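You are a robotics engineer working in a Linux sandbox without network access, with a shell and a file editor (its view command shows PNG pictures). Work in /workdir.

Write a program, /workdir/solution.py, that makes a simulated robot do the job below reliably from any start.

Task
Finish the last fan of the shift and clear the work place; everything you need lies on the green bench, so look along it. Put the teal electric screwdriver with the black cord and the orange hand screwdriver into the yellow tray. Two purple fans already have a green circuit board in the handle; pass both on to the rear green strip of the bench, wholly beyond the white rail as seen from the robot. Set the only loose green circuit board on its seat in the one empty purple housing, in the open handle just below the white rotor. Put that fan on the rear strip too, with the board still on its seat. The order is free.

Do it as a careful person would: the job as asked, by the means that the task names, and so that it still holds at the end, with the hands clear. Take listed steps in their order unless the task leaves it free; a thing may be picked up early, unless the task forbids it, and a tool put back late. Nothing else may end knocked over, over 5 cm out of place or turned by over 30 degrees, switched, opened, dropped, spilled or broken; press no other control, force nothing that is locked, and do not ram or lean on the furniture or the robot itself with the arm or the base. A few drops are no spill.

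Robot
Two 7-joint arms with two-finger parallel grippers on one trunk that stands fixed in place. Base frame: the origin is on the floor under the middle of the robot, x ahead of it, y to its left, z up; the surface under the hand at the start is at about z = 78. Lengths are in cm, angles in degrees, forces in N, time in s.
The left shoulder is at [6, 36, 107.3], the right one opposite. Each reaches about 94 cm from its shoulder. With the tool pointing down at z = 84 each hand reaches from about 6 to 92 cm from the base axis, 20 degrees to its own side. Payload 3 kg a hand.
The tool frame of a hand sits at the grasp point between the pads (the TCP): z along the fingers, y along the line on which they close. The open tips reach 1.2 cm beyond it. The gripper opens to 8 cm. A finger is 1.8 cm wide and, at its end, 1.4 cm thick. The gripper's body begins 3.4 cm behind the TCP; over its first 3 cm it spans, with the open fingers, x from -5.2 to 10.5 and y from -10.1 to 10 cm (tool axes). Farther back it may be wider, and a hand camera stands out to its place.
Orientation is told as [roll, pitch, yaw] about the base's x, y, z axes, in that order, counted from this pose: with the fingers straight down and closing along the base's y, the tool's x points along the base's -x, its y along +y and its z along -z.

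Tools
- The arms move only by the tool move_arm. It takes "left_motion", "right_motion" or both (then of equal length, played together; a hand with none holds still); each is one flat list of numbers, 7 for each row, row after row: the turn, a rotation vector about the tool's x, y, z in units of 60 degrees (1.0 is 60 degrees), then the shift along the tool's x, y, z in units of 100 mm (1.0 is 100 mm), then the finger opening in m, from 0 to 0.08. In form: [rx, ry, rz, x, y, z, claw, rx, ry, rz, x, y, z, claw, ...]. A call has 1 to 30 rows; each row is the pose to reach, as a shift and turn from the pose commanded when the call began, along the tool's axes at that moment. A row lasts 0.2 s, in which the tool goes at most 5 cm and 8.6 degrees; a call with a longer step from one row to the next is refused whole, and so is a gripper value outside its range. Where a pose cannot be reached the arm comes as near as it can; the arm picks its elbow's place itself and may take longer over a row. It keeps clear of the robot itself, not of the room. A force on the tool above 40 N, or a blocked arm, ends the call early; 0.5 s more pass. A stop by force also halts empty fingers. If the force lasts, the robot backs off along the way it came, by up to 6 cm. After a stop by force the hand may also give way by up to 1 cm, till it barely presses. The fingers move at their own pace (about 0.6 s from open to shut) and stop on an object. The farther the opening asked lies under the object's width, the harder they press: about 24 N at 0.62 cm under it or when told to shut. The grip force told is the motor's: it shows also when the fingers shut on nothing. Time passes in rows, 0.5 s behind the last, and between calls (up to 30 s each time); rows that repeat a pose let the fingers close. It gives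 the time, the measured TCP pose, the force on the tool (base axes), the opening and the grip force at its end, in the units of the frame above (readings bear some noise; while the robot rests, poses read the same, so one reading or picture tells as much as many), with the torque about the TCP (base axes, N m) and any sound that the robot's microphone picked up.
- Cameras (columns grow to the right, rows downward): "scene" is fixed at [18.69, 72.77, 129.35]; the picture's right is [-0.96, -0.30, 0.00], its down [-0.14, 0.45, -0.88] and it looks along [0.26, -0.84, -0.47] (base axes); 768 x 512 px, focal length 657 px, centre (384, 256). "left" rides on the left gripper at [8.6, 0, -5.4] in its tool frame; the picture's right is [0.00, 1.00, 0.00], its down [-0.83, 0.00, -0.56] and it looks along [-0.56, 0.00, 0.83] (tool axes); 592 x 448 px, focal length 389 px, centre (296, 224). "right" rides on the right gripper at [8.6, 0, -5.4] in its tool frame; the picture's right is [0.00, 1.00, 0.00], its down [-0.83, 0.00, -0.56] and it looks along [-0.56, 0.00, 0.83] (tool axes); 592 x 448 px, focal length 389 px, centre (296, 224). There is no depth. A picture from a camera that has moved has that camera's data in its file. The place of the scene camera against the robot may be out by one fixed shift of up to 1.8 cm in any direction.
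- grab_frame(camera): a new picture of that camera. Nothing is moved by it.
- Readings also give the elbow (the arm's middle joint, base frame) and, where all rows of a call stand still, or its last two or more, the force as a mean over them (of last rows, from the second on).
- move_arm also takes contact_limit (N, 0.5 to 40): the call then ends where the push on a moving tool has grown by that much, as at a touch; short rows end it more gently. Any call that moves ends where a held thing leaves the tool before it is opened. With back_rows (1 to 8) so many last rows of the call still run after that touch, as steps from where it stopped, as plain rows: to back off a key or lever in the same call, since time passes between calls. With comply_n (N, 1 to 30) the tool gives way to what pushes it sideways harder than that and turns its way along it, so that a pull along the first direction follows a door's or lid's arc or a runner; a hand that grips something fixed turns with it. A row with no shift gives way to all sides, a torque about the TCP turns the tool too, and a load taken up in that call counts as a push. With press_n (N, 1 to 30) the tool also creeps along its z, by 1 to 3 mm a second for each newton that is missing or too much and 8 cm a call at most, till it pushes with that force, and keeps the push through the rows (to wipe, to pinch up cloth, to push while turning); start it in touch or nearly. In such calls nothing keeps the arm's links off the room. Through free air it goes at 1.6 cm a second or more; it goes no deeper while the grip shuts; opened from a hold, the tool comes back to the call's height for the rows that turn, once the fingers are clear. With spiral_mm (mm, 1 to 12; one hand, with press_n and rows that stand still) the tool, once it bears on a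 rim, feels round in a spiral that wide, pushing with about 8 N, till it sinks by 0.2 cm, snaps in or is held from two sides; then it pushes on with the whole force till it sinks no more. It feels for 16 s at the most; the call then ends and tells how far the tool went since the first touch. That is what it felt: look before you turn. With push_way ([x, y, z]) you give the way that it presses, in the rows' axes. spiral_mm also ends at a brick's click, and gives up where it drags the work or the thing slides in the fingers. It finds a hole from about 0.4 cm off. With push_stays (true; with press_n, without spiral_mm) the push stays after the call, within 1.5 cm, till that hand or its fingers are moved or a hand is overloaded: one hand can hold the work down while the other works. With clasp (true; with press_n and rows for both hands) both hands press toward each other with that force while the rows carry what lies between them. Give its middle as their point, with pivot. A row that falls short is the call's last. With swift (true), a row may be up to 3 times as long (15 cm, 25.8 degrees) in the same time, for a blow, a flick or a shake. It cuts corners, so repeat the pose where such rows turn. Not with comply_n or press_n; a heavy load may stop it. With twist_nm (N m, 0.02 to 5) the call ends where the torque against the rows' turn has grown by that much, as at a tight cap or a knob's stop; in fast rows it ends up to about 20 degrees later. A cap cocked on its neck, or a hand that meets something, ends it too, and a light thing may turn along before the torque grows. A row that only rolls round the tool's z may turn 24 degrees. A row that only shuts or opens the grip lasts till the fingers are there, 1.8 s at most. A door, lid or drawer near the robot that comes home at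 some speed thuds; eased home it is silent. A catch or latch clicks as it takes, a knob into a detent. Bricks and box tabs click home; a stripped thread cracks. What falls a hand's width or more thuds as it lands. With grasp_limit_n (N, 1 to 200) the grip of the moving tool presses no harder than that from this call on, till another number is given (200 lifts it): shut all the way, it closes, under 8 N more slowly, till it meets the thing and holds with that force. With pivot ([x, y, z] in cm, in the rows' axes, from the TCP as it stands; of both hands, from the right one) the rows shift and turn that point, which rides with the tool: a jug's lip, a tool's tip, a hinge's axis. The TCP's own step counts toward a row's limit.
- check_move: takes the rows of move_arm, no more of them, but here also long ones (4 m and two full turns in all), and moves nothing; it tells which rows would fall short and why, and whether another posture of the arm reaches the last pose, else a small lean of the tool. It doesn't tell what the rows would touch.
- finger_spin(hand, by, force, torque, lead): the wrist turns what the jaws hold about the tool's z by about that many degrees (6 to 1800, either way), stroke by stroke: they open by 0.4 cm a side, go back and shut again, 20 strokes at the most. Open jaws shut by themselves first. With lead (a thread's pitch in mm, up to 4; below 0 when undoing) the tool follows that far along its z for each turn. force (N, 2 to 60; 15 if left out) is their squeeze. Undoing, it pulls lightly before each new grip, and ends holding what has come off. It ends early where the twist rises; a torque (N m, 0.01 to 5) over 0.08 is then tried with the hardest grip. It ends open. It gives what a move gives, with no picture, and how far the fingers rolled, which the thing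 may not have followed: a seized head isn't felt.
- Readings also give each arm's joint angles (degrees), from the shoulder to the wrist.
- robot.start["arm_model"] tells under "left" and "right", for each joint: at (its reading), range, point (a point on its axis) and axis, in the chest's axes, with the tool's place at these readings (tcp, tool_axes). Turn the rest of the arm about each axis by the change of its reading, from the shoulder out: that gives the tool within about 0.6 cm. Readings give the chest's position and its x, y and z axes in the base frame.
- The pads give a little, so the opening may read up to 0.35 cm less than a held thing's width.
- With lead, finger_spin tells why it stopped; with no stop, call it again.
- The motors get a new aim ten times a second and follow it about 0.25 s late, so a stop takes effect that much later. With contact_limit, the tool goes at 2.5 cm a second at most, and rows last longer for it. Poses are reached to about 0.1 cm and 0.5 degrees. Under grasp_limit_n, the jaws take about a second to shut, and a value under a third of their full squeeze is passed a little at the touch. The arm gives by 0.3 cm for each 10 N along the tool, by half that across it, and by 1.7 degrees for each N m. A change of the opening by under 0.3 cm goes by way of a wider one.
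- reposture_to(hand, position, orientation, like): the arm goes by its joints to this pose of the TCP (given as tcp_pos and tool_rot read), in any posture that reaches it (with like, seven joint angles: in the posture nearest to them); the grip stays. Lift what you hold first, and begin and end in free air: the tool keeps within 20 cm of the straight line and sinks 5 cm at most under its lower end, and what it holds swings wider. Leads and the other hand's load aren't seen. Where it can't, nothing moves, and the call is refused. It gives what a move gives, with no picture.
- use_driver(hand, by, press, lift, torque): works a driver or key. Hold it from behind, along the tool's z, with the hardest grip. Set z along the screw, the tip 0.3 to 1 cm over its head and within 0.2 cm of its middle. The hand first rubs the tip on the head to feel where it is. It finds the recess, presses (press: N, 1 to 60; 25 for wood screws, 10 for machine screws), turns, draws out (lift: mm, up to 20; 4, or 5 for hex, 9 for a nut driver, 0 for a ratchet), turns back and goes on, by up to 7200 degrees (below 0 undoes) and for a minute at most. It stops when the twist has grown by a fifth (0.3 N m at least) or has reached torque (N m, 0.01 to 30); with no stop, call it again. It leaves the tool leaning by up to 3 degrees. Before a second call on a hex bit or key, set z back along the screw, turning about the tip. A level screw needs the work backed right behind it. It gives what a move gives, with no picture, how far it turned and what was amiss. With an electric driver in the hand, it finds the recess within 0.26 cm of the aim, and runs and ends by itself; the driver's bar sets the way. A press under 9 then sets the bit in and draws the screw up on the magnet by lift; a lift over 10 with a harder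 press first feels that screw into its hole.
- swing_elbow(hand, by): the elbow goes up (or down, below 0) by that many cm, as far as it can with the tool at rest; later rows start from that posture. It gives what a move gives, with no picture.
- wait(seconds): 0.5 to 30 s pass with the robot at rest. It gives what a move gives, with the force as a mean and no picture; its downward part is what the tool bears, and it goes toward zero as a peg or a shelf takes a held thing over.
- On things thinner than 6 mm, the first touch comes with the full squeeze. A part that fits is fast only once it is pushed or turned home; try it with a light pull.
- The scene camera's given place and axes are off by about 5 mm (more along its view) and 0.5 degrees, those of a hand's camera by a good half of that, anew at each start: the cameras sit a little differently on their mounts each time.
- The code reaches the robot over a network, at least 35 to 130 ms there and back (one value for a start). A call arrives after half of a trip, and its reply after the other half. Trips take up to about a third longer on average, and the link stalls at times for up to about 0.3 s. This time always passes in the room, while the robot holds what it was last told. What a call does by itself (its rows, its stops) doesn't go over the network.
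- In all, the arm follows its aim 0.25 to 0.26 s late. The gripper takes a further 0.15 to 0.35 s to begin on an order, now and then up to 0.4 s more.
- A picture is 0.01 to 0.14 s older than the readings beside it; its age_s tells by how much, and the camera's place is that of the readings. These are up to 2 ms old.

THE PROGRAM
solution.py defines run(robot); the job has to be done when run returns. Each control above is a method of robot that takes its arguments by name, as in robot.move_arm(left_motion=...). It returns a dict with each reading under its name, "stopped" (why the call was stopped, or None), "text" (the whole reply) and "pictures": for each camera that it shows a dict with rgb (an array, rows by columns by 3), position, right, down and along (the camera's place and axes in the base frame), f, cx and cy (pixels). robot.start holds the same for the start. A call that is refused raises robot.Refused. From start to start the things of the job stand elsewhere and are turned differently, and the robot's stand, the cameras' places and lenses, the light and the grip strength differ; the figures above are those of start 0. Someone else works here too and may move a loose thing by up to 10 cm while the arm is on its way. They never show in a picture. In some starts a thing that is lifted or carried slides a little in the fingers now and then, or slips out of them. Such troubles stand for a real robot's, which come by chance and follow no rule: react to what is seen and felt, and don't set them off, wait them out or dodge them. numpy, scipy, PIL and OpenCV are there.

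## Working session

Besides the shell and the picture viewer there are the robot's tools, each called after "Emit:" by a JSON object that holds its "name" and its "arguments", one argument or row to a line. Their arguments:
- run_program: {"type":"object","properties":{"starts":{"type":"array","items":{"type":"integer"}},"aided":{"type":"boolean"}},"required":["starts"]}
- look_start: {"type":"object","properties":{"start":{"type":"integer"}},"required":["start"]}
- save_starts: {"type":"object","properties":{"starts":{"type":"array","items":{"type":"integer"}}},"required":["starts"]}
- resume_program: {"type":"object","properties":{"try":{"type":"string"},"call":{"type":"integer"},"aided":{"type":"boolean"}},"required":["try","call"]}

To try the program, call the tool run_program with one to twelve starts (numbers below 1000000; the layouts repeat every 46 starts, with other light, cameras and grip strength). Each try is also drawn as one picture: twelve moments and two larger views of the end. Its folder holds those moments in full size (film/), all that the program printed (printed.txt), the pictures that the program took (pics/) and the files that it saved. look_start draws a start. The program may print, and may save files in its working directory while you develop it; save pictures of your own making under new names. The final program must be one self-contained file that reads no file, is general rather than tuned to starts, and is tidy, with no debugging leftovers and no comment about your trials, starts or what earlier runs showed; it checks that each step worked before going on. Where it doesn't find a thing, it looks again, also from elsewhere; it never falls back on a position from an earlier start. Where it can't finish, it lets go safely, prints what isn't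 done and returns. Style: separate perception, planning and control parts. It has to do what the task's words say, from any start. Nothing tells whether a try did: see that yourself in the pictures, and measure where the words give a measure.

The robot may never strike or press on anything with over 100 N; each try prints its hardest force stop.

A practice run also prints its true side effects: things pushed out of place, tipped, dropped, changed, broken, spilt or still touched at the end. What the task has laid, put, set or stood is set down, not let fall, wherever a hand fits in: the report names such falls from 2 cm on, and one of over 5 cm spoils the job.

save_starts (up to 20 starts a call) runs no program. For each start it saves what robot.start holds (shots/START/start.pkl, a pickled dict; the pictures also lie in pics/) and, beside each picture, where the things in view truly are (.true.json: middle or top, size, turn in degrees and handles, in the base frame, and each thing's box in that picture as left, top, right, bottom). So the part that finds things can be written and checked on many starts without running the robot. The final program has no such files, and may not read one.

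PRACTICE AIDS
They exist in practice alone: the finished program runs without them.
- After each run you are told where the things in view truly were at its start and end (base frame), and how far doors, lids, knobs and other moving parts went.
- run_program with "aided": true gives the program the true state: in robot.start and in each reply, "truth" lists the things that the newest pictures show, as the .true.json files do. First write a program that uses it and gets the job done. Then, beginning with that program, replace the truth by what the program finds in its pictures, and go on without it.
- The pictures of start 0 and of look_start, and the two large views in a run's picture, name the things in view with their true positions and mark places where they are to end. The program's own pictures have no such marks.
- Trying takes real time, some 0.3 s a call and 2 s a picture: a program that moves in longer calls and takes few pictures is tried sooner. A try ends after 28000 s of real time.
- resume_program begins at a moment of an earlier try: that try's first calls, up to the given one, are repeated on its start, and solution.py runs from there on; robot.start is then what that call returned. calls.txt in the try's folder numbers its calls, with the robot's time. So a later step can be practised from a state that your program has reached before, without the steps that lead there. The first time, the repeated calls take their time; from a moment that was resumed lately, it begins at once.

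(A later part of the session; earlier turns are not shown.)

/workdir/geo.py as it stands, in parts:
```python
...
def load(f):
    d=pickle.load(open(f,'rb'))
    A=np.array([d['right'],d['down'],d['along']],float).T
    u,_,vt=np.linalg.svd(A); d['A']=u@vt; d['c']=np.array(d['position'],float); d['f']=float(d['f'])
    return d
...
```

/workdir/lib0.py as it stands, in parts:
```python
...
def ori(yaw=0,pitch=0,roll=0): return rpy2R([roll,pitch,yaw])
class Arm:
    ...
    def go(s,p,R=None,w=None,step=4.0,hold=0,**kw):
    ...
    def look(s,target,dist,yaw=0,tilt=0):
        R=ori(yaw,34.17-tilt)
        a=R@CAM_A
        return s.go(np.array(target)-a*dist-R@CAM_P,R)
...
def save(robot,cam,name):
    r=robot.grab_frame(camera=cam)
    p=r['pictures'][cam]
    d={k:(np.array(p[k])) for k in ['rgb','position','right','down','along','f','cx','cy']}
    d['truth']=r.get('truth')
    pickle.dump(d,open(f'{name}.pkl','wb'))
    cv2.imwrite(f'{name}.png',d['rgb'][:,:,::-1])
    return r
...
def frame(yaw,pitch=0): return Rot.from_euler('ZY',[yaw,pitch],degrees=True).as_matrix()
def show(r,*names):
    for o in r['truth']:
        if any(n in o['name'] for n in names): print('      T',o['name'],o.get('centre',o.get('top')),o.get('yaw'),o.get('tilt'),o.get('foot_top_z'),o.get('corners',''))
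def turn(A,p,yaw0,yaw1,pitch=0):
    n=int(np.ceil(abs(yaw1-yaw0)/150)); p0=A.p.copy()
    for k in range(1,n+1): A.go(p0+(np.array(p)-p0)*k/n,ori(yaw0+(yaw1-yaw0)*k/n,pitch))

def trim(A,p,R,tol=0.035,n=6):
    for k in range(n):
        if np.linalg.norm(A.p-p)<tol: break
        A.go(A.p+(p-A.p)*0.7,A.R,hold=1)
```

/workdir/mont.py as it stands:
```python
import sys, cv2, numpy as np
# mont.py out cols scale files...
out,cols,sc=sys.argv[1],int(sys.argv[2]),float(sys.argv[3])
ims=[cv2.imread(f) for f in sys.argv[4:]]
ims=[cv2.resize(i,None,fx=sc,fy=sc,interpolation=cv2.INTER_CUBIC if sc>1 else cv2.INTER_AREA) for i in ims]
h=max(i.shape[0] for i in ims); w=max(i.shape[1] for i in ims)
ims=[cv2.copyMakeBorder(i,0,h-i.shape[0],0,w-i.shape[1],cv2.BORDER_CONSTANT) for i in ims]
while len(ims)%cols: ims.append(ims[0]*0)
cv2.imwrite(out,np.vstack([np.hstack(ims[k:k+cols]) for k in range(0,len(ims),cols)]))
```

View /workdir/v/a.png

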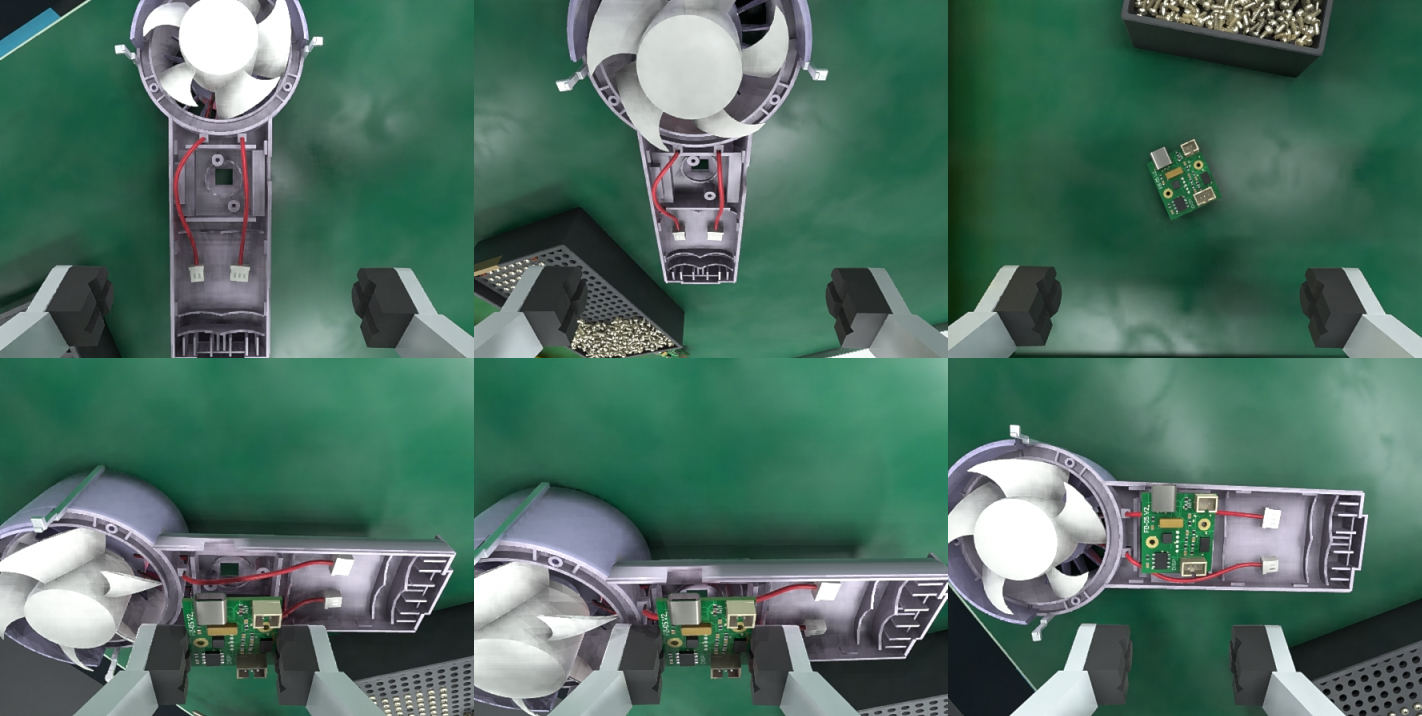

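```bash
cd /workdir; ls runs/006_start0; cat runs/006_start0/printed.txt | cut -c1-220 | tail -32; sed -n '/^def run/,$p' runs/006_start0/solution.py; python mont.py v/a.png 2 1.2 runs/006_start0/pre.png runs/006_start0/at0.png runs/006_start0/top0.png runs/002_start0/fin_top.png
```

```text
at0.pkl
at0.png
at1.pkl
at1.png
calls.txt
film
film.png
out0.pkl
out0.png
out1.pkl
out1.png
pics
pre.pkl
pre.png
printed.txt
shut0.pkl
shut0.png
shut1.pkl
shut1.png
solution.py
top0.pkl
top0.png
top1.pkl
top1.png
top2.pkl
top2.png
      T narrow motor plug [40.1, -3.0, 80.8] 70.0 90 [80.5, 81.0] 
r [36.44 -2.35 85.  ] e [-0.02 -0.07 -0.08] [0.1, 0.0, 146.6] F [-2.0, -0.7, -0.8] w 1.19 0.0  t 32.9
r [36.44 -2.35 82.92] e [0.04 0.08 0.15] [0.1, 0.0, 146.6] F [0.6, 0.2, -1.0] w 1.19 0.1  t 35.0
r [36.45 -2.32 82.96] e [-0.03 -0.08  0.03] [0.1, 0.1, 146.6] F [-0.3, 0.1, -0.2] w 1.19 0.0  t 36.0
r [36.44 -2.36 82.94] e [-0.06  0.05 -0.07] [0.1, 0.1, 146.6] F [0.9, -0.3, 0.4] w 1.19 0.0  t 37.0
r [36.38 -2.31 82.87] e [0.01 0.01 0.02] [0.1, 0.1, 146.4] F [0.6, 0.0, 0.7] w 0.0 18.9  t 39.4
      T current fan housing [36.6, 0.2, 80.5] 59.0 0 [78.0, 83.0] 
      T motor lead [37.2, -1.8, 81.4] None None None [[39.8, -3.2, 80.8], [35.3, 0.3, 81.7], [35.3, 0.3, 81.7], [39.8, -3.2, 80.8]]
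      T display lead [37.4, 3.0, 81.5] None None None [[39.4, 4.2, 80.2], [39.4, 4.2, 80.2], [36.1, 1.6, 81.7], [36.3, 1.5, 82.0]]
r [36.31 -2.13 83.82] e [ 0.04  0.05 -0.02] [0.1, 0.1, 146.4] F [-0.4, 0.4, -0.4] w 0.0 18.8  t 41.0
r [36.08 -2.26 83.82] e [-0.06 -0.06  0.02] [-0.2, -0.3, 139.6] F [0.7, 0.4, 0.1] w 0.0 18.8  t 42.1
r [34.91 -2.49 83.82] e [ 0.14  0.06 -0.02] [0.0, 0.0, 110.0] F [0.5, 0.0, -0.1] w 0.0 18.7  t 43.5
r [33.78 -2.11 83.82] e [-0.06 -0.05 -0.07] [-0.1, -0.1, 79.8] F [0.1, 0.2, 0.3] w 0.0 18.8  t 45.2
      T current fan housing [36.6, 0.2, 80.5] 59.0 0 [78.0, 83.0] 
      T motor lead [37.2, -1.8, 81.5] None None None [[39.8, -3.2, 80.8], [35.3, 0.3, 81.7], [35.3, 0.3, 81.7], [39.8, -3.2, 80.8]]
      T display lead [37.4, 3.0, 81.5] None None None [[39.4, 4.2, 80.2], [39.4, 4.2, 80.2], [36.1, 1.6, 81.7], [36.3, 1.5, 82.0]]
      T narrow motor plug [40.0, -3.3, 80.8] 106.0 90 [80.5, 81.0] 
      T wide display plug [39.3, 4.2, 80.0] -4.0 3 [79.6, 80.4] 
r [33.72 -2.16 83.05] e [-0.03 -0.04  0.02] [0.0, 0.0, 80.0] F [-0.2, 0.2, 0.0] w 0.0 18.7  t 46.6
r [33.69 -2.2  83.07] e [0. 0. 0.] [0.0, 0.0, 80.0] F [0.8, -0.5, 0.4] w 1.2 0.0  t 48.4
r [33.69 -2.2  86.07] e [ 0.11  0.03 -0.04] [0.0, -0.1, 80.0] F [0.4, -0.1, 0.4] w 1.2 0.1  t 50.3
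r [34.67  1.12 86.34] e [-0.07 -0.01  0.07] [0.4, 24.2, 146.8] F [0.9, 0.1, 0.0] w 1.2 0.0  t 52.9
      T current fan housing [36.6, 0.2, 80.5] 59.0 0 [78.0, 83.0] 
      T display lead [37.4, 3.0, 81.5] None None None [[39.4, 4.2, 80.2], [39.4, 4.2, 80.2], [36.1, 1.6, 81.7], [36.3, 1.5, 82.0]]
      T motor lead [37.2, -1.8, 81.5] None None None [[39.8, -3.2, 80.8], [35.3, 0.3, 81.7], [35.3, 0.3, 81.7], [39.8, -3.2, 80.8]]
      T wide display plug [39.3, 4.2, 80.0] -4.0 3 [79.6, 80.4] 
      T narrow motor plug [40.0, -3.3, 80.8] 100.0 90 [80.5, 81.0] 
      T current fan housing [36.6, 0.2, 80.5] 59.0 0 [78.0, 83.0] 
      T display lead [37.4, 3.0, 81.5] None None None [[39.4, 4.2, 80.2], [39.4, 4.2, 80.2], [36.1, 1.6, 81.7], [36.3, 1.5, 82.0]]
      T motor lead [37.2, -1.8, 81.5] None None None [[39.8, -3.2, 80.8], [35.3, 0.3, 81.7], [35.3, 0.3, 81.7], [39.8, -3.2, 80.8]]
      T wide display plug [39.3, 4.2, 80.0] -4.0 3 [79.6, 80.4] 
      T narrow motor plug [40.0, -3.3, 80.8] 100.0 90 [80.5, 81.0] 
def run(robot):
    L=Arm(robot,'left'); A=Arm(robot,'right')
    L.go([45,40,110],ori(0))
    F=frame(56.3); of=np.array([36.5,-0.1,78])
    W=lambda x,y,z: of+F@np.array([x,y,z])
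    Y=56.3+90   # camera on the handle side
    A.go(W(1.0,-1.2,12),ori(Y-60),0.012)
    A.go(W(1.0,-1.2,7),ori(Y),hold=1); save(robot,'right','pre')
    for side,(x,sg) in enumerate([(1.0,1),(-1.9,-1)]):
        A.go(W(x,-1.2,7),ori(Y),0.012,hold=1)
        p=W(x,-1.2,3.72+1.2)
        A.go(p,ori(Y),step=0.4,hold=1); trim(A,p,ori(Y),0.06,2); save(robot,'right',f'at{side}')
        A.go(A.p,A.R,0.0,hold=5,grasp_limit_n=8); r=save(robot,'right',f'shut{side}'); show(r,'current fan h','lead')
        anchor=np.array([0.87*sg,1.15]); v=np.array([x,-1.2])-anchor; ang0=np.arctan2(v[0],-v[1]); rad=np.linalg.norm(v)
        A.go(W(*(anchor+v*0.9),3.72+1.2+0.9),ori(Y),step=0.3)
        for a in (30,60,90):
            t=np.radians(a*sg); t=ang0+(t-ang0)*1
            A.go(W(*(anchor+0.9*rad*np.array([np.sin(t),-np.cos(t)])),3.72+1.2+0.9),ori(Y+np.degrees(t-ang0)),step=0.3)
        r=save(robot,'right',f'out{side}'); show(r,'current fan h','lead','plug')
        A.go(A.p+[0,0,-0.7],A.R,step=0.3)
        A.go(A.p,A.R,0.012,hold=3)
        A.go(A.p+[0,0,3],A.R,step=0.5)
        A.look(W(0,-1,3),14,Y,10); r=save(robot,'right',f'top{side}'); show(r,'current fan h','lead','plug')
    robot.wait(seconds=10)
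    r=save(robot,'right',f'top2'); show(r,'current fan h','lead','plug')
```

View /workdir/v/a.png

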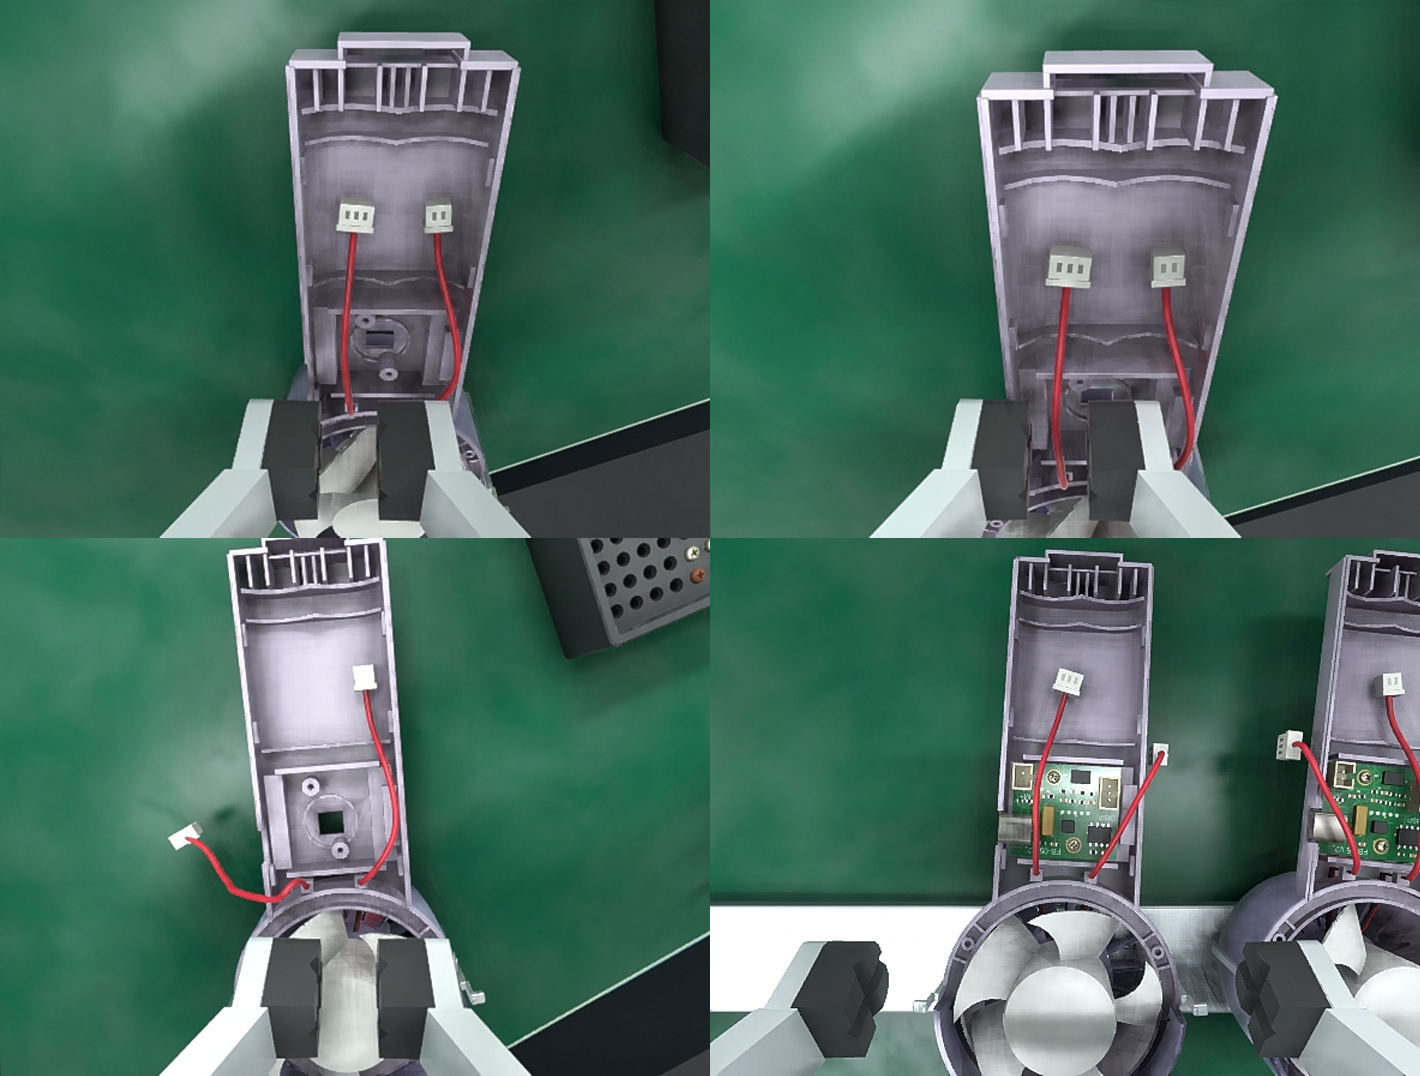

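```bash
cd /workdir; cat > body.py <<'EOF'
def run(robot):
    L=Arm(robot,'left'); A=Arm(robot,'right')
    L.go([45,40,110],ori(0))
    F=frame(56.3); of=np.array([36.5,-0.1,78])
    W=lambda x,y,z: of+F@np.array([x,y,z])
    Y=56.3+180
    turn(A,W(-0.4,-1.0,9),0,Y)
    for side,sg in enumerate([1,-1]):
        A.go(W(-0.35,-1.0,6.5),ori(Y),0.0,hold=1,grasp_limit_n=5)
        p=W(-0.35,-1.0,3.75+1.2)
        A.go(p,ori(Y),step=0.5,hold=1); trim(A,p,ori(Y),0.06,1); save(robot,'right',f'at{side}')
        A.go(W(-0.1+1.4*sg,-1.0,4.95),ori(Y),step=0.3); r=save(robot,'right',f'mid{side}'); show(r,'current fan h')
        A.go(W(-0.1+3.4*sg,-1.0,4.95),ori(Y),step=0.3); r=save(robot,'right',f'out{side}'); show(r,'current fan h')
        A.go(W(-0.1+3.6*sg,0.0,4.95),ori(Y),step=0.3)
        A.go(W(-0.1+3.3*sg,-0.2,7),ori(Y),step=0.5)
        A.look(W(0,-1,3),14,Y,10); r=save(robot,'right',f'top{side}'); show(r,'current fan h','lead','plug')
EOF
cat lib0.py body.py > solution.py
```

```text
(no output)
```

Emit:
{"name": "run_program", "arguments": {
  "starts": [0],
  "aided": true
}}

```text
start 0: the program ran to its end; ended at 38 s after 27 calls; force stops 1, the hardest at 52 N; side effects: none; picture: runs/008_start0/film.png
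truly, at the start (base frame, cm): electric screwdriver middle [29.7, -26.0, 79.9], turned 7.0 degrees; yellow tray middle [50.8, -39.7, 80.0], turned -91.0 degrees; hand screwdriver middle [47.1, 21.3, 79.5], turned -76.0 degrees; right finished fan housing middle [63.0, 18.7, 81.3], turned -93.0 degrees; rear bench strip top [84.0, 1.0, 78.0], turned -90.0 degrees; left finished fan housing middle [63.0, 28.0, 81.3], turned -96.0 degrees; circuit board middle [56.3, -17.8, 78.4], turned -155.0 degrees; current fan board seat top [37.2, -0.2, 80.8], turned 56.0 degrees; current fan housing middle [36.5, -0.1, 80.5], turned 56.0 degrees; display lead middle [61.3, 18.0, 82.4]; motor lead middle [62.2, 20.5, 82.6]; wide display plug middle [58.3, 18.7, 81.6], turned 57.0 degrees; fitted circuit board middle [62.3, 18.5, 82.1], turned -93.0 degrees; narrow motor plug middle [60.6, 21.5, 81.5], turned -93.0 degrees; display lead middle [62.0, 26.2, 82.6]; wide display plug middle [60.3, 25.6, 81.5], turned -96.0 degrees
truly, at the end (base frame, cm): electric screwdriver middle [29.7, -26.0, 79.9], turned 7.0 degrees; yellow tray middle [50.8, -39.7, 80.0], turned -91.0 degrees; hand screwdriver middle [47.1, 21.3, 79.5], turned -76.0 degrees; right finished fan housing middle [63.0, 18.7, 81.3], turned -93.0 degrees; rear bench strip top [84.0, 1.0, 78.0], turned -90.0 degrees; left finished fan housing middle [63.0, 28.0, 81.3], turned -96.0 degrees; circuit board middle [56.3, -17.8, 78.4], turned -155.0 degrees; current fan board seat top [37.3, 0.9, 80.8], turned 74.0 degrees; current fan housing middle [36.6, 0.8, 80.5], turned 74.0 degrees; motor lead middle [37.7, -1.0, 81.3]; display lead middle [38.4, 1.2, 81.5]; narrow motor plug middle [40.8, -1.7, 80.8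], turned 70.0 degrees; current fan rotor middle [32.0, 2.1, 82.0], turned to 10.4 degrees (shut 0.0, open 360.0); wide display plug middle [41.3, 0.1, 80.8], turned -107.0 degrees; screw middle [38.4, -12.8, 80.1], turned -55.0 degrees; screw middle [39.6, -13.6, 80.1], turned -90.0 degrees
truly, parts that move: torque ring turns from 0 (shut) to 180 (open) degrees: 45 at the start, 45 to 45 on the way, 45 at the end; current fan rotor turns from 0 (shut) to 360 (open) degrees: -0 at the start, -0 to 13.1 on the way, 10.4 at the end; screwdriver bit turns from 0 (shut) to 360 (open) degrees: -0 at the start, -0 to -0 on the way, -0 at the end; start lever turns from 0 (shut) to 8 (open) degrees: -0 at the start, -0 to -0 on the way, -0 at the end
.95] e [0.07 0.07 0.12] [0.0, 0.2, -123.7] F [0.4, -0.4, 1.2] w 0.77 0.0  t 17.8
      T current fan housing [36.8, -0.1, 80.3] 55.0 9 [76.5, 84.1] 
r [39.16  2.09 82.95] e [-0.1  -0.15  0.01] [0.0, 0.2, -123.7] F [0.8, -0.6, 2.2] w 0.01 0.0  t 20.0
      T current fan housing [38.0, 0.8, 80.5] 70.0 24 [75.1, 86.0] 
r [38.44  2.81 82.95] e [0.11 0.08 0.04] [0.1, -0.4, -123.7] F [1.6, -1.0, 2.4] w 0.01 0.1  t 21.6
r [38.44  2.45 85.  ] e [ 0.02 -0.   -0.11] [0.0, 0.3, -123.7] F [0.5, -0.5, 0.1] w 0.01 0.1  t 23.2
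r [35.55 -3.32 86.34] e [-0.08 -0.04 -0.03] [0.3, 23.9, -123.5] F [1.2, -0.1, -0.5] w 0.01 0.0  t 24.7
      T current fan housing [36.6, 0.8, 80.5] 74.0 0 [78.0, 83.0] 
      T motor lead [37.7, -1.0, 81.6] None None None [[40.5, -1.5, 80.8], [35.3, 0.4, 81.7], [35.3, 0.4, 81.7], [40.5, -1.5, 80.8]]
      T display lead [38.4, 1.2, 81.5] None None None [[41.0, 0.1, 80.8], [35.7, 2.0, 81.7], [35.7, 2.0, 81.7], [41.0, 0.1, 80.8]]
      T narrow motor plug [40.8, -1.5, 80.8] 165.0 102 [80.5, 81.1] 
      T wide display plug [41.2, 0.0, 80.8] -107.0 90 [80.4, 81.1] 
r [37.14 -0.95 84.5 ] e [-0.07 -0.06  0.05] [-0.2, 0.0, -123.7] F [0.0, 0.0, 0.4] w 0.01 0.2  t 26.5
r [37.14 -0.95 82.95] e [ 0.01  0.1  -0.03] [-0.2, 0.1, -123.7] F [0.3, 0.0, 0.6] w 0.01 0.1  t 28.1
r [37.14 -0.92 82.94] e [ 0.01  0.06 -0.03] [-0.2, 0.1, -123.7] F [0.0, 0.1, 1.1] w 0.01 0.5  t 29.2
r [36.5  -1.9  82.95] e [ 0.07 -0.01 -0.04] [0.2, -0.2, -123.7] F [0.2, -0.2, 1.4] w 0.01 0.1  t 31.0
      T current fan housing [36.6, 0.8, 80.5] 74.0 0 [78.0, 83.0] 
r [35.39 -3.57 82.95] e [ 0.05 -0.    0.07] [-0.2, 0.1, -123.8] F [0.4, 0.8, 0.0] w 0.01 0.1  t 33.2
      T current fan housing [36.6, 0.8, 80.5] 74.0 0 [78.0, 83.0] 
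r [34.45 -3.18 82.95] e [-0.1  -0.06 -0.06] [0.2, -0.2, -123.8] F [0.8, -0.3, -0.5] w 0.01 0.1  t 34.8
r [34.78 -3.04 85.  ] e [-0.04  0.01  0.17] [-0.2, 0.1, -123.7] F [0.3, 0.0, -1.2] w 0.01 0.0  t 36.5
r [35.55 -3.32 86.34] e [ 0.01 -0.04 -0.01] [0.1, 24.5, -123.5] F [0.7, -0.9, 0.7] w 0.01 0.1  t 37.9
      T current fan housing [36.6, 0.8, 80.5] 74.0 0 [78.0, 83.0] 
      T motor lead [37.7, -1.0, 81.3] None None None [[40.6, -1.7, 80.8], [35.3, 0.4, 81.7], [35.3, 0.4, 81.7], [40.6, -1.7, 80.8]]
      T display lead [38.4, 1.2, 81.5] None None None [[41.0, 0.2, 80.8], [35.7, 1.9, 81.7], [35.7, 1.9, 81.7], [41.0, 0.2, 80.8]]
      T narrow motor plug [40.8, -1.7, 80.8] 70.0 90 [80.5, 81.0] 
      T wide display plug [41.3, 0.1, 80.8] -107.0 90 [80.5, 81.1]
```

```bash
cd /workdir; cat runs/008_start0/printed.txt | cut -c1-300 | head -14; python mont.py v/a.png 2 1.0 runs/008_start0/at0.png runs/008_start0/mid0.png runs/008_start0/out0.png runs/008_start0/top0.png
```

```text
l [ 45  40 110] e [ 0.09  0.01 -0.02] [0.0, 0.0, 0.0] F [0.1, 0.0, 0.9] w 8.0 0.0  t 2.6
r [ 45.25 -10.23  95.8 ] e [ 0.01  0.16 -0.05] [0.1, 0.2, 118.4] F [0.3, -0.3, -0.2] w 7.99 0.1  t 6.5
r [37.11 -0.99 87.  ] e [ 0.12 -0.11  0.15] [-0.1, 0.0, -123.7] F [1.1, 0.1, 0.2] w 7.99 0.1  t 10.4
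r [37.14 -0.95 84.5 ] e [-0.17  0.05  0.09] [0.1, 0.1, -123.9] F [0.8, 0.6, -0.4] w 6.4 0.2  t 12.0
r [37.14 -0.95 82.95] e [0.13 0.53 1.29] [-0.9, 0.9, -123.5] F [-4.8, 3.0, 35.2] w 2.98 3.2  t 14.8
r [37.18 -0.79 83.34] e [0.16 0.34 0.78] [-1.2, 1.0, -123.4] F [1.5, -0.7, -0.3] w 3.25 0.7 stopped in row 2 (right hand): the force on the tool passed its limit at 52 N (the readings are from after the stop); the commanded pose is now the measured one t 15.8
r [38.05  0.43 82.95] e [0.07 0.07 0.12] [0.0, 0.2, -123.7] F [0.4, -0.4, 1.2] w 0.77 0.0  t 17.8
      T current fan housing [36.8, -0.1, 80.3] 55.0 9 [76.5, 84.1] 
r [39.16  2.09 82.95] e [-0.1  -0.15  0.01] [0.0, 0.2, -123.7] F [0.8, -0.6, 2.2] w 0.01 0.0  t 20.0
      T current fan housing [38.0, 0.8, 80.5] 70.0 24 [75.1, 86.0] 
r [38.44  2.81 82.95] e [0.11 0.08 0.04] [0.1, -0.4, -123.7] F [1.6, -1.0, 2.4] w 0.01 0.1  t 21.6
r [38.44  2.45 85.  ] e [ 0.02 -0.   -0.11] [0.0, 0.3, -123.7] F [0.5, -0.5, 0.1] w 0.01 0.1  t 23.2
r [35.55 -3.32 86.34] e [-0.08 -0.04 -0.03] [0.3, 23.9, -123.5] F [1.2, -0.1, -0.5] w 0.01 0.0  t 24.7
      T current fan housing [36.6, 0.8, 80.5] 74.0 0 [78.0, 83.0] 
```

View /workdir/v/a.png

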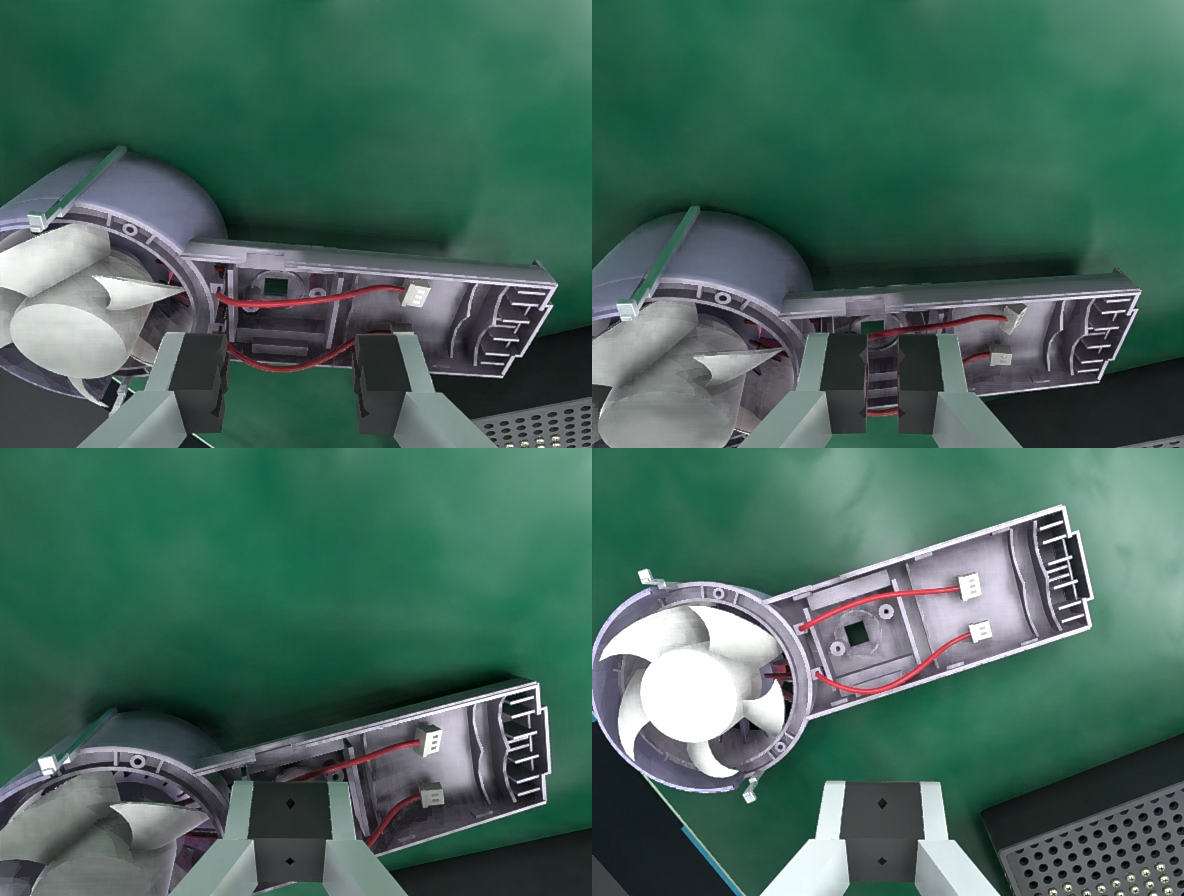

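```bash
cd /workdir; cat > body.py <<'EOF'
def run(robot):
    L=Arm(robot,'left'); A=Arm(robot,'right')
    L.go([45,40,110],ori(0))
    F=frame(56.3); of=np.array([36.5,-0.1,78])
    W=lambda x,y,z: of+F@np.array([x,y,z])
    Y=56.3+180
    A.w=0.0
    turn(A,W(-0.4,-1.0,9),0,Y)
    for side,sg in enumerate([1,-1]):
        A.go(W(-0.35,-1.0,6.5),ori(Y),0.0,hold=1)
        p=W(-0.35,-1.0,3.8+1.2)
        A.go(p,ori(Y),step=0.5,hold=1); trim(A,p,ori(Y),0.06,1); save(robot,'right',f'at{side}')
        A.go(W(-0.1+1.4*sg,-1.0,5),ori(Y),step=0.3); r=save(robot,'right',f'mid{side}'); show(r,'current fan h')
        A.go(W(-0.1+3.4*sg,-1.0,5),ori(Y),step=0.3); r=save(robot,'right',f'out{side}'); show(r,'current fan h')
        A.go(W(-0.1+3.6*sg,0.0,5),ori(Y),step=0.3)
        A.go(W(-0.1+3.3*sg,-0.2,7),ori(Y),step=0.5)
        A.look(W(0,-1,3),14,Y,10); r=save(robot,'right',f'top{side}'); show(r,'current fan h','lead','plug')
EOF
cat lib0.py body.py > solution.py
```

```text
(no output)
```

Emit:
{"name": "run_program", "arguments": {
  "starts": [0],
  "aided": true
}}

```text
start 0: the program ran to its end; ended at 36 s after 27 calls; force stops 0; side effects: none; picture: runs/009_start0/film.png
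truly, at the start (base frame, cm): electric screwdriver middle [29.7, -26.0, 79.9], turned 7.0 degrees; yellow tray middle [50.8, -39.7, 80.0], turned -91.0 degrees; hand screwdriver middle [47.1, 21.3, 79.5], turned -76.0 degrees; right finished fan housing middle [63.0, 18.7, 81.3], turned -93.0 degrees; rear bench strip top [84.0, 1.0, 78.0], turned -90.0 degrees; left finished fan housing middle [63.0, 28.0, 81.3], turned -96.0 degrees; circuit board middle [56.3, -17.8, 78.4], turned -155.0 degrees; current fan board seat top [37.2, -0.2, 80.8], turned 56.0 degrees; current fan housing middle [36.5, -0.1, 80.5], turned 56.0 degrees; display lead middle [61.3, 18.0, 82.4]; motor lead middle [62.2, 20.5, 82.6]; wide display plug middle [58.3, 18.7, 81.6], turned 57.0 degrees; fitted circuit board middle [62.3, 18.5, 82.1], turned -93.0 degrees; narrow motor plug middle [60.6, 21.5, 81.5], turned -93.0 degrees; display lead middle [62.0, 26.2, 82.6]; wide display plug middle [60.3, 25.6, 81.5], turned -96.0 degrees
truly, at the end (base frame, cm): electric screwdriver middle [29.7, -26.0, 79.9], turned 7.0 degrees; yellow tray middle [50.8, -39.7, 80.0], turned -91.0 degrees; hand screwdriver middle [47.1, 21.3, 79.5], turned -76.0 degrees; right finished fan housing middle [63.0, 18.7, 81.3], turned -93.0 degrees; rear bench strip top [84.0, 1.0, 78.0], turned -90.0 degrees; left finished fan housing middle [63.0, 28.0, 81.3], turned -96.0 degrees; circuit board middle [56.3, -17.8, 78.4], turned -155.0 degrees; current fan board seat top [38.9, 3.0, 80.8], turned 90.0 degrees; current fan housing middle [38.2, 2.7, 80.5], turned 90.0 degrees; motor lead middle [39.7, 1.2, 81.6]; current fan rotor middle [33.4, 2.7, 82.0], turned to 7.1 degrees (shut 0.0, open 360.0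); display lead middle [39.6, 4.2, 81.7]; narrow motor plug middle [42.8, 1.4, 80.8], turned 94.0 degrees; wide display plug middle [42.3, 4.0, 80.9], turned -76.0 degrees; screw middle [37.8, -12.6, 80.1], turned -86.0 degrees; screw middle [38.4, -12.8, 80.1], turned -55.0 degrees
truly, parts that move: torque ring turns from 0 (shut) to 180 (open) degrees: 45 at the start, 45 to 45 on the way, 45 at the end; current fan rotor turns from 0 (shut) to 360 (open) degrees: -0 at the start, -0 to 7.1 on the way, 7.1 at the end; screwdriver bit turns from 0 (shut) to 360 (open) degrees: -0 at the start, -0 to -0 on the way, -0 at the end; start lever turns from 0 (shut) to 8 (open) degrees: -0 at the start, -0 to -0 on the way, -0 at the end
0
r [38.05  0.43 83.  ] e [ 0.13  0.12 -0.02] [0.1, 0.2, -123.7] F [0.6, -1.0, -0.8] w 0.0 18.8  t 16.0
      T current fan housing [37.5, 0.8, 80.5] 70.0 0 [78.0, 83.0] 
r [39.16  2.09 83.  ] e [-0.1  -0.05  0.04] [-0.2, -0.2, -123.7] F [-0.1, -0.2, 0.4] w 0.0 18.7  t 18.2
      T current fan housing [38.4, 2.1, 80.5] 84.0 0 [78.0, 83.0] 
r [38.44  2.81 83.  ] e [ 0.05 -0.04 -0.01] [-0.2, -0.2, -123.7] F [0.3, 0.4, 0.1] w 0.0 18.9  t 19.9
r [38.44  2.45 85.  ] e [0.11 0.01 0.06] [0.1, 0.2, -124.2] F [-0.4, 0.2, 0.1] w 0.0 19.0  t 21.5
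r [35.55 -3.32 86.34] e [-0.01 -0.1  -0.03] [0.2, 23.9, -123.6] F [0.4, -0.3, -0.5] w 0.0 18.9  t 22.9
      T current fan housing [38.2, 2.7, 80.5] 90.0 0 [78.0, 83.0] 
      T motor lead [39.7, 1.2, 81.6] None None None [[42.6, 1.4, 80.8], [37.0, 2.0, 81.7], [37.0, 2.0, 81.7], [42.6, 1.4, 80.8]]
      T display lead [39.6, 4.2, 81.7] None None None [[42.3, 4.0, 81.1], [42.3, 4.0, 81.1], [37.0, 3.6, 81.7], [37.0, 3.6, 81.7]]
      T narrow motor plug [42.8, 1.4, 80.8] 94.0 90 [80.5, 81.0] 
      T wide display plug [42.3, 4.0, 80.9] -76.0 6 [80.5, 81.2] 
r [37.14 -0.95 84.5 ] e [-0.1   0.09  0.05] [0.1, 0.1, -123.4] F [0.8, 0.6, 0.0] w 0.0 18.6  t 24.7
r [37.14 -0.95 83.  ] e [-0.05  0.04 -0.1 ] [-0.3, 0.4, -123.9] F [0.0, 0.0, 1.1] w 0.0 18.8  t 26.4
r [37.12 -0.94 82.97] e [0.07 0.07 0.04] [-0.3, 0.4, -123.9] F [-0.2, 0.9, 0.5] w 0.0 18.8  t 27.4
r [36.5 -1.9 83. ] e [-0.03 -0.12 -0.12] [0.1, 0.1, -123.9] F [0.3, 0.9, -0.1] w 0.0 18.6  t 29.2
      T current fan housing [38.2, 2.7, 80.5] 90.0 0 [78.0, 83.0] 
r [35.39 -3.57 83.  ] e [0.08 0.05 0.16] [-0.2, -0.3, -123.4] F [0.8, -0.4, -0.3] w 0.0 18.8  t 31.4
      T current fan housing [38.2, 2.7, 80.5] 90.0 0 [78.0, 83.0] 
r [34.45 -3.18 83.  ] e [-0.12 -0.04 -0.09] [0.1, 0.1, -123.4] F [-0.4, -0.1, 0.6] w 0.0 18.2  t 33.0
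r [34.78 -3.04 85.  ] e [0.02 0.05 0.15] [0.1, 0.0, -124.0] F [0.3, -0.3, -0.1] w 0.0 18.9  t 34.7
r [35.55 -3.32 86.34] e [ 0.05 -0.01 -0.13] [0.2, 24.0, -123.6] F [-0.2, 0.1, -0.3] w 0.0 18.6  t 36.1
      T current fan housing [38.2, 2.7, 80.5] 90.0 0 [78.0, 83.0] 
      T motor lead [39.7, 1.2, 81.6] None None None [[42.6, 1.4, 80.8], [37.0, 2.0, 81.7], [37.0, 2.0, 81.7], [42.6, 1.4, 80.8]]
      T display lead [39.6, 4.2, 81.7] None None None [[42.3, 4.0, 81.1], [42.3, 4.0, 81.1], [37.0, 3.6, 81.7], [37.0, 3.6, 81.7]]
      T narrow motor plug [42.8, 1.4, 80.8] 94.0 90 [80.5, 81.0] 
      T wide display plug [42.3, 4.0, 80.9] -76.0 6 [80.5, 81.2]
```

```bash
cd /workdir; D=runs/009_start0; cat $D/printed.txt | cut -c1-200 | head -11; python mont.py v/a.png 4 0.7 $D/at0.png $D/mid0.png $D/out0.png $D/top0.png $D/at1.png $D/mid1.png $D/out1.png $D/top1.png
```

```text
l [ 45  40 110] e [-0.04  0.02 -0.05] [0.0, 0.0, 0.0] F [-0.1, 0.0, 1.0] w 8.0 0.0  t 2.6
r [ 45.25 -10.23  95.8 ] e [0.08 0.16 0.01] [0.1, 0.2, 118.2] F [0.2, 0.7, -0.2] w 0.0 18.9  t 6.4
r [37.11 -0.99 87.  ] e [-0.   -0.16  0.05] [0.1, 0.2, -123.5] F [-1.1, 0.2, 1.0] w 0.0 18.5  t 10.3
r [37.14 -0.95 84.5 ] e [-0.14  0.07  0.06] [-0.2, -0.2, -123.7] F [-0.4, -0.6, 0.9] w 0.0 18.2  t 11.3
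r [37.14 -0.95 83.  ] e [ 0.   -0.02 -0.11] [0.1, 0.2, -123.7] F [-0.5, 0.1, 1.1] w 0.0 19.2  t 13.0
r [37.14 -0.95 82.97] e [ 0.01 -0.02  0.01] [0.1, 0.2, -123.7] F [0.7, -0.1, -0.5] w 0.0 19.0  t 14.0
r [38.05  0.43 83.  ] e [ 0.13  0.12 -0.02] [0.1, 0.2, -123.7] F [0.6, -1.0, -0.8] w 0.0 18.8  t 16.0
      T current fan housing [37.5, 0.8, 80.5] 70.0 0 [78.0, 83.0] 
r [39.16  2.09 83.  ] e [-0.1  -0.05  0.04] [-0.2, -0.2, -123.7] F [-0.1, -0.2, 0.4] w 0.0 18.7  t 18.2
      T current fan housing [38.4, 2.1, 80.5] 84.0 0 [78.0, 83.0] 
r [38.44  2.81 83.  ] e [ 0.05 -0.04 -0.01] [-0.2, -0.2, -123.7] F [0.3, 0.4, 0.1] w 0.0 18.9  t 19.9
```

View /workdir/v/a.png

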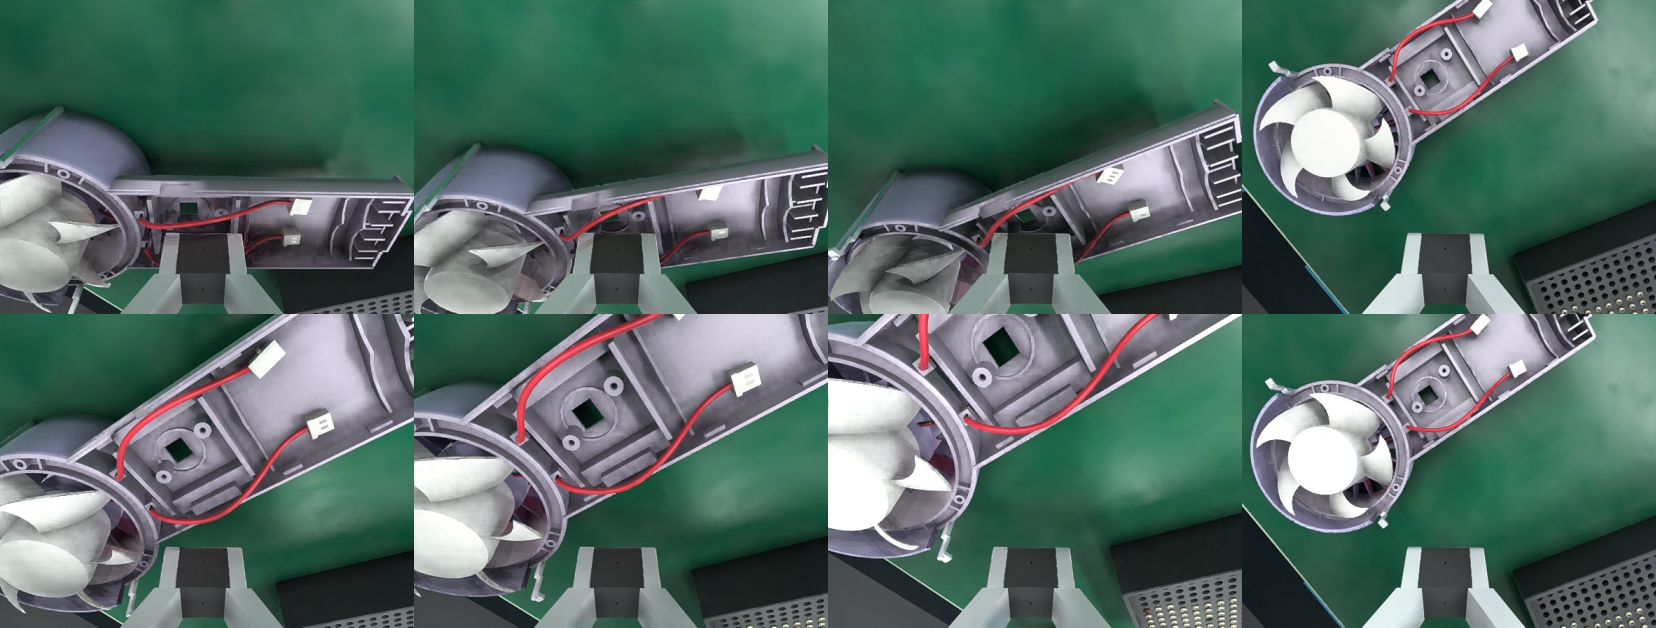

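```bash
cd /workdir; python -c "
import pickle
s=pickle.load(open('shots/1/start.pkl','rb'))
print(s.keys())
import pprint
m=s['arm_model']
for k in m:
    print(k, m[k] if k not in('left','right') else '')
print(m['right']); print(m['left']); print({k:v for k,v in s['pictures']['left'].items() if k!='rgb'})
print(s['right_joint angles'],s['right_tcp_pos'],s['chest position'])
"; head -c 700 runs/007_start0/calls.txt; for i in 0 1 2 3 4 5 10 11; do python -c "
import pickle
s=pickle.load(open('shots/$i/start.pkl','rb'));print(s['left_tcp_pos'],s['left_tool_rot'],s['right_tcp_pos'],s['right_tool_rot'],s['right_joint angles'])"; done
```

```text
dict_keys(['stopped', 'text', 'clock', 'left_tcp_pos', 'left_tool_rot', 'left_wrist_force', 'left_ft_torque', 'left_gripper_width', 'left_grip_force', 'left_joint angles', 'left_elbow', 'right_tcp_pos', 'right_tool_rot', 'right_wrist_force', 'right_ft_torque', 'right_gripper_width', 'right_grip_force', 'right_joint angles', 'right_elbow', 'chest position', 'chest axes', 'pictures', 'arm_model'])
left 
right 
{'at': [16.96, -10.64, 5.84, 134.49, 1.3, 56.11, 21.99], 'range': [[-164.0, 164.0], [-99.0, 99.0], [-164.0, 164.0], [6.0, 174.0], [-164.0, 164.0], [-33.0, 179.0], [-209.0, 119.0]], 'point': [[6.0, -36.0, 0.0], [6.0, -36.0, 0.0], [0.42, -37.7, 31.06], [7.89, -34.55, 32.57], [41.64, -20.73, 18.0], [41.64, -20.73, 18.0], [49.8, -17.43, 7.3]], 'axis': [[0.0, 0.0, 1.0], [-0.2917, 0.9565, 0.0], [-0.1766, -0.0539, 0.9828], [-0.3858, 0.9224, -0.0188], [0.7697, 0.3106, -0.5578], [-0.3742, 0.9274, 0.0], [-0.0001, 0.0, -1.0]], 'slides': [False, False, False, False, False, False, False], 'tcp': [49.8, -17.43, -2.7], 'tool_axes': [[-1.0, 0.0003, 0.0001], [0.0003, 1.0, 0.0], [-0.0001, 0.0, -1.0]]}
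{'at': [14.99, -13.38, 7.57, 136.85, 2.09, 56.42, 21.19], 'range': [[-164.0, 164.0], [-99.0, 99.0], [-164.0, 164.0], [6.0, 174.0], [-164.0, 164.0], [-33.0, 179.0], [-209.0, 119.0]], 'point': [[6.0, 36.0, 0.0], [6.0, 36.0, 0.0], [-1.06, 37.89, 30.74], [6.34, 34.78, 32.63], [40.31, 21.28, 18.27], [40.31, 21.28, 18.27], [48.52, 18.1, 7.57]], 'axis': [[0.0, 0.0, -1.0], [0.2587, 0.966, 0.0], [0.2235, -0.0599, -0.9729], [0.3803, 0.9244, 0.0305], [-0.7768, 0.3013, 0.553], [0.3617, 0.9323, 0.0001], [-0.0001, 0.0, 1.0]], 'slides': [False, False, False, False, False, False, False], 'tcp': [48.52, 18.1, -2.43], 'tool_axes': [[-1.0, 0.0003, -0.0001], [0.0003, 1.0, 0.0], [0.0001, 0.0, -1.0]]}
{'position': array([ 39.89,  18.1 , 110.33]), 'right': array([-8.e-04,  1.e+00, -1.e-04]), 'down': array([8.269e-01, 7.000e-04, 5.624e-01]), 'along': array([ 5.624e-01,  5.000e-04, -8.269e-01]), 'f': 389.3, 'cx': 296.0, 'cy': 224.0, 'age_s': 0.099}
[17.0, -10.6, 5.8, 134.5, 1.3, 56.1, 22.0] [49.79, -17.46, 104.6] [-0.01, -0.01, 107.3]
1 4.8 s move_arm
2 5.9 s move_arm
3 7.5 s wait
4 10.3 s move_arm
5 11.4 s move_arm
6 13.7 s move_arm
7 13.8 s grab_frame
8 15.5 s move_arm
9 17.1 s wait
10 17.2 s grab_frame
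11 18.9 s move_arm
12 20.8 s move_arm
13 21.9 s move_arm
14 22.7 s move_arm
15 23.5 s move_arm
16 25.3 s wait
17 27.2 s move_arm
18 28.3 s move_arm
19 29.3 s move_arm
20 31.6 s move_arm
21 31.7 s grab_frame
22 32.8 s move_arm
23 34.4 s wait
24 34.6 s grab_frame
25 35.4 s move_arm
26 37.0 s move_arm
27 38.6 s wait
28 38.8 s grab_frame
29 39.9 s move_arm
30 41.5 s wait
31 47.7 s move_arm
32 48.9 s move_arm
33 50.0 s move_arm
34 50.1 s grab_frame
35 52.0 s move_arm
36 53.6 s wait
37 56.1 s move_arm
38 56.2 s grab_frame
39 5[54.92, 19.31, 106.72] [0.0, 0.0, 0.0] [53.38, -19.47, 104.6] [0.0, 0.0, 0.0] [13.7, -6.2, 5.5, 129.6, 0.7, 56.5, 18.7]
[48.52, 18.09, 104.87] [0.0, 0.0, 0.0] [49.79, -17.46, 104.6] [0.0, 0.0, 0.0] [17.0, -10.6, 5.8, 134.5, 1.3, 56.1, 22.0]
[49.74, 18.94, 104.97] [0.0, 0.0, 0.0] [52.82, -25.73, 103.41] [0.0, 0.0, 0.0] [6.6, -9.2, 5.7, 134.8, 1.1, 54.4, 11.5]
[52.12, 24.55, 111.3] [0.0, 0.0, 0.0] [55.17, -26.13, 113.2] [0.0, 0.0, 0.0] [5.8, -10.3, 5.2, 121.1, 1.0, 69.2, 10.6]
[45.49, 28.12, 109.91] [0.0, 0.0, 0.0] [65.17, -13.0, 109.57] [0.0, 0.0, 0.0] [17.9, 14.4, 3.8, 96.0, -1.0, 69.7, 21.9]
[61.85, 26.77, 110.19] [0.0, 0.0, 0.0] [64.35, -26.49, 109.35] [0.0, 0.0, 0.0] [6.6, 6.6, 2.8, 106.9, -0.3, 66.6, 9.5]
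[59.52, 29.44, 104.93] [0.0, 0.0, 0.0] [62.68, -16.88, 110.37] [0.0, 0.0, 0.0] [13.5, 7.5, 5.4, 104.2, -0.8, 68.4, 19.2]
[43.37, 46.94, 108.76] [0.0, 0.0, 0.0] [48.5, 1.66, 108.35] [0.0, 0.0, 0.0] [37.1, 2.9, 4.5, 113.0, -0.3, 64.0, 41.8]
```

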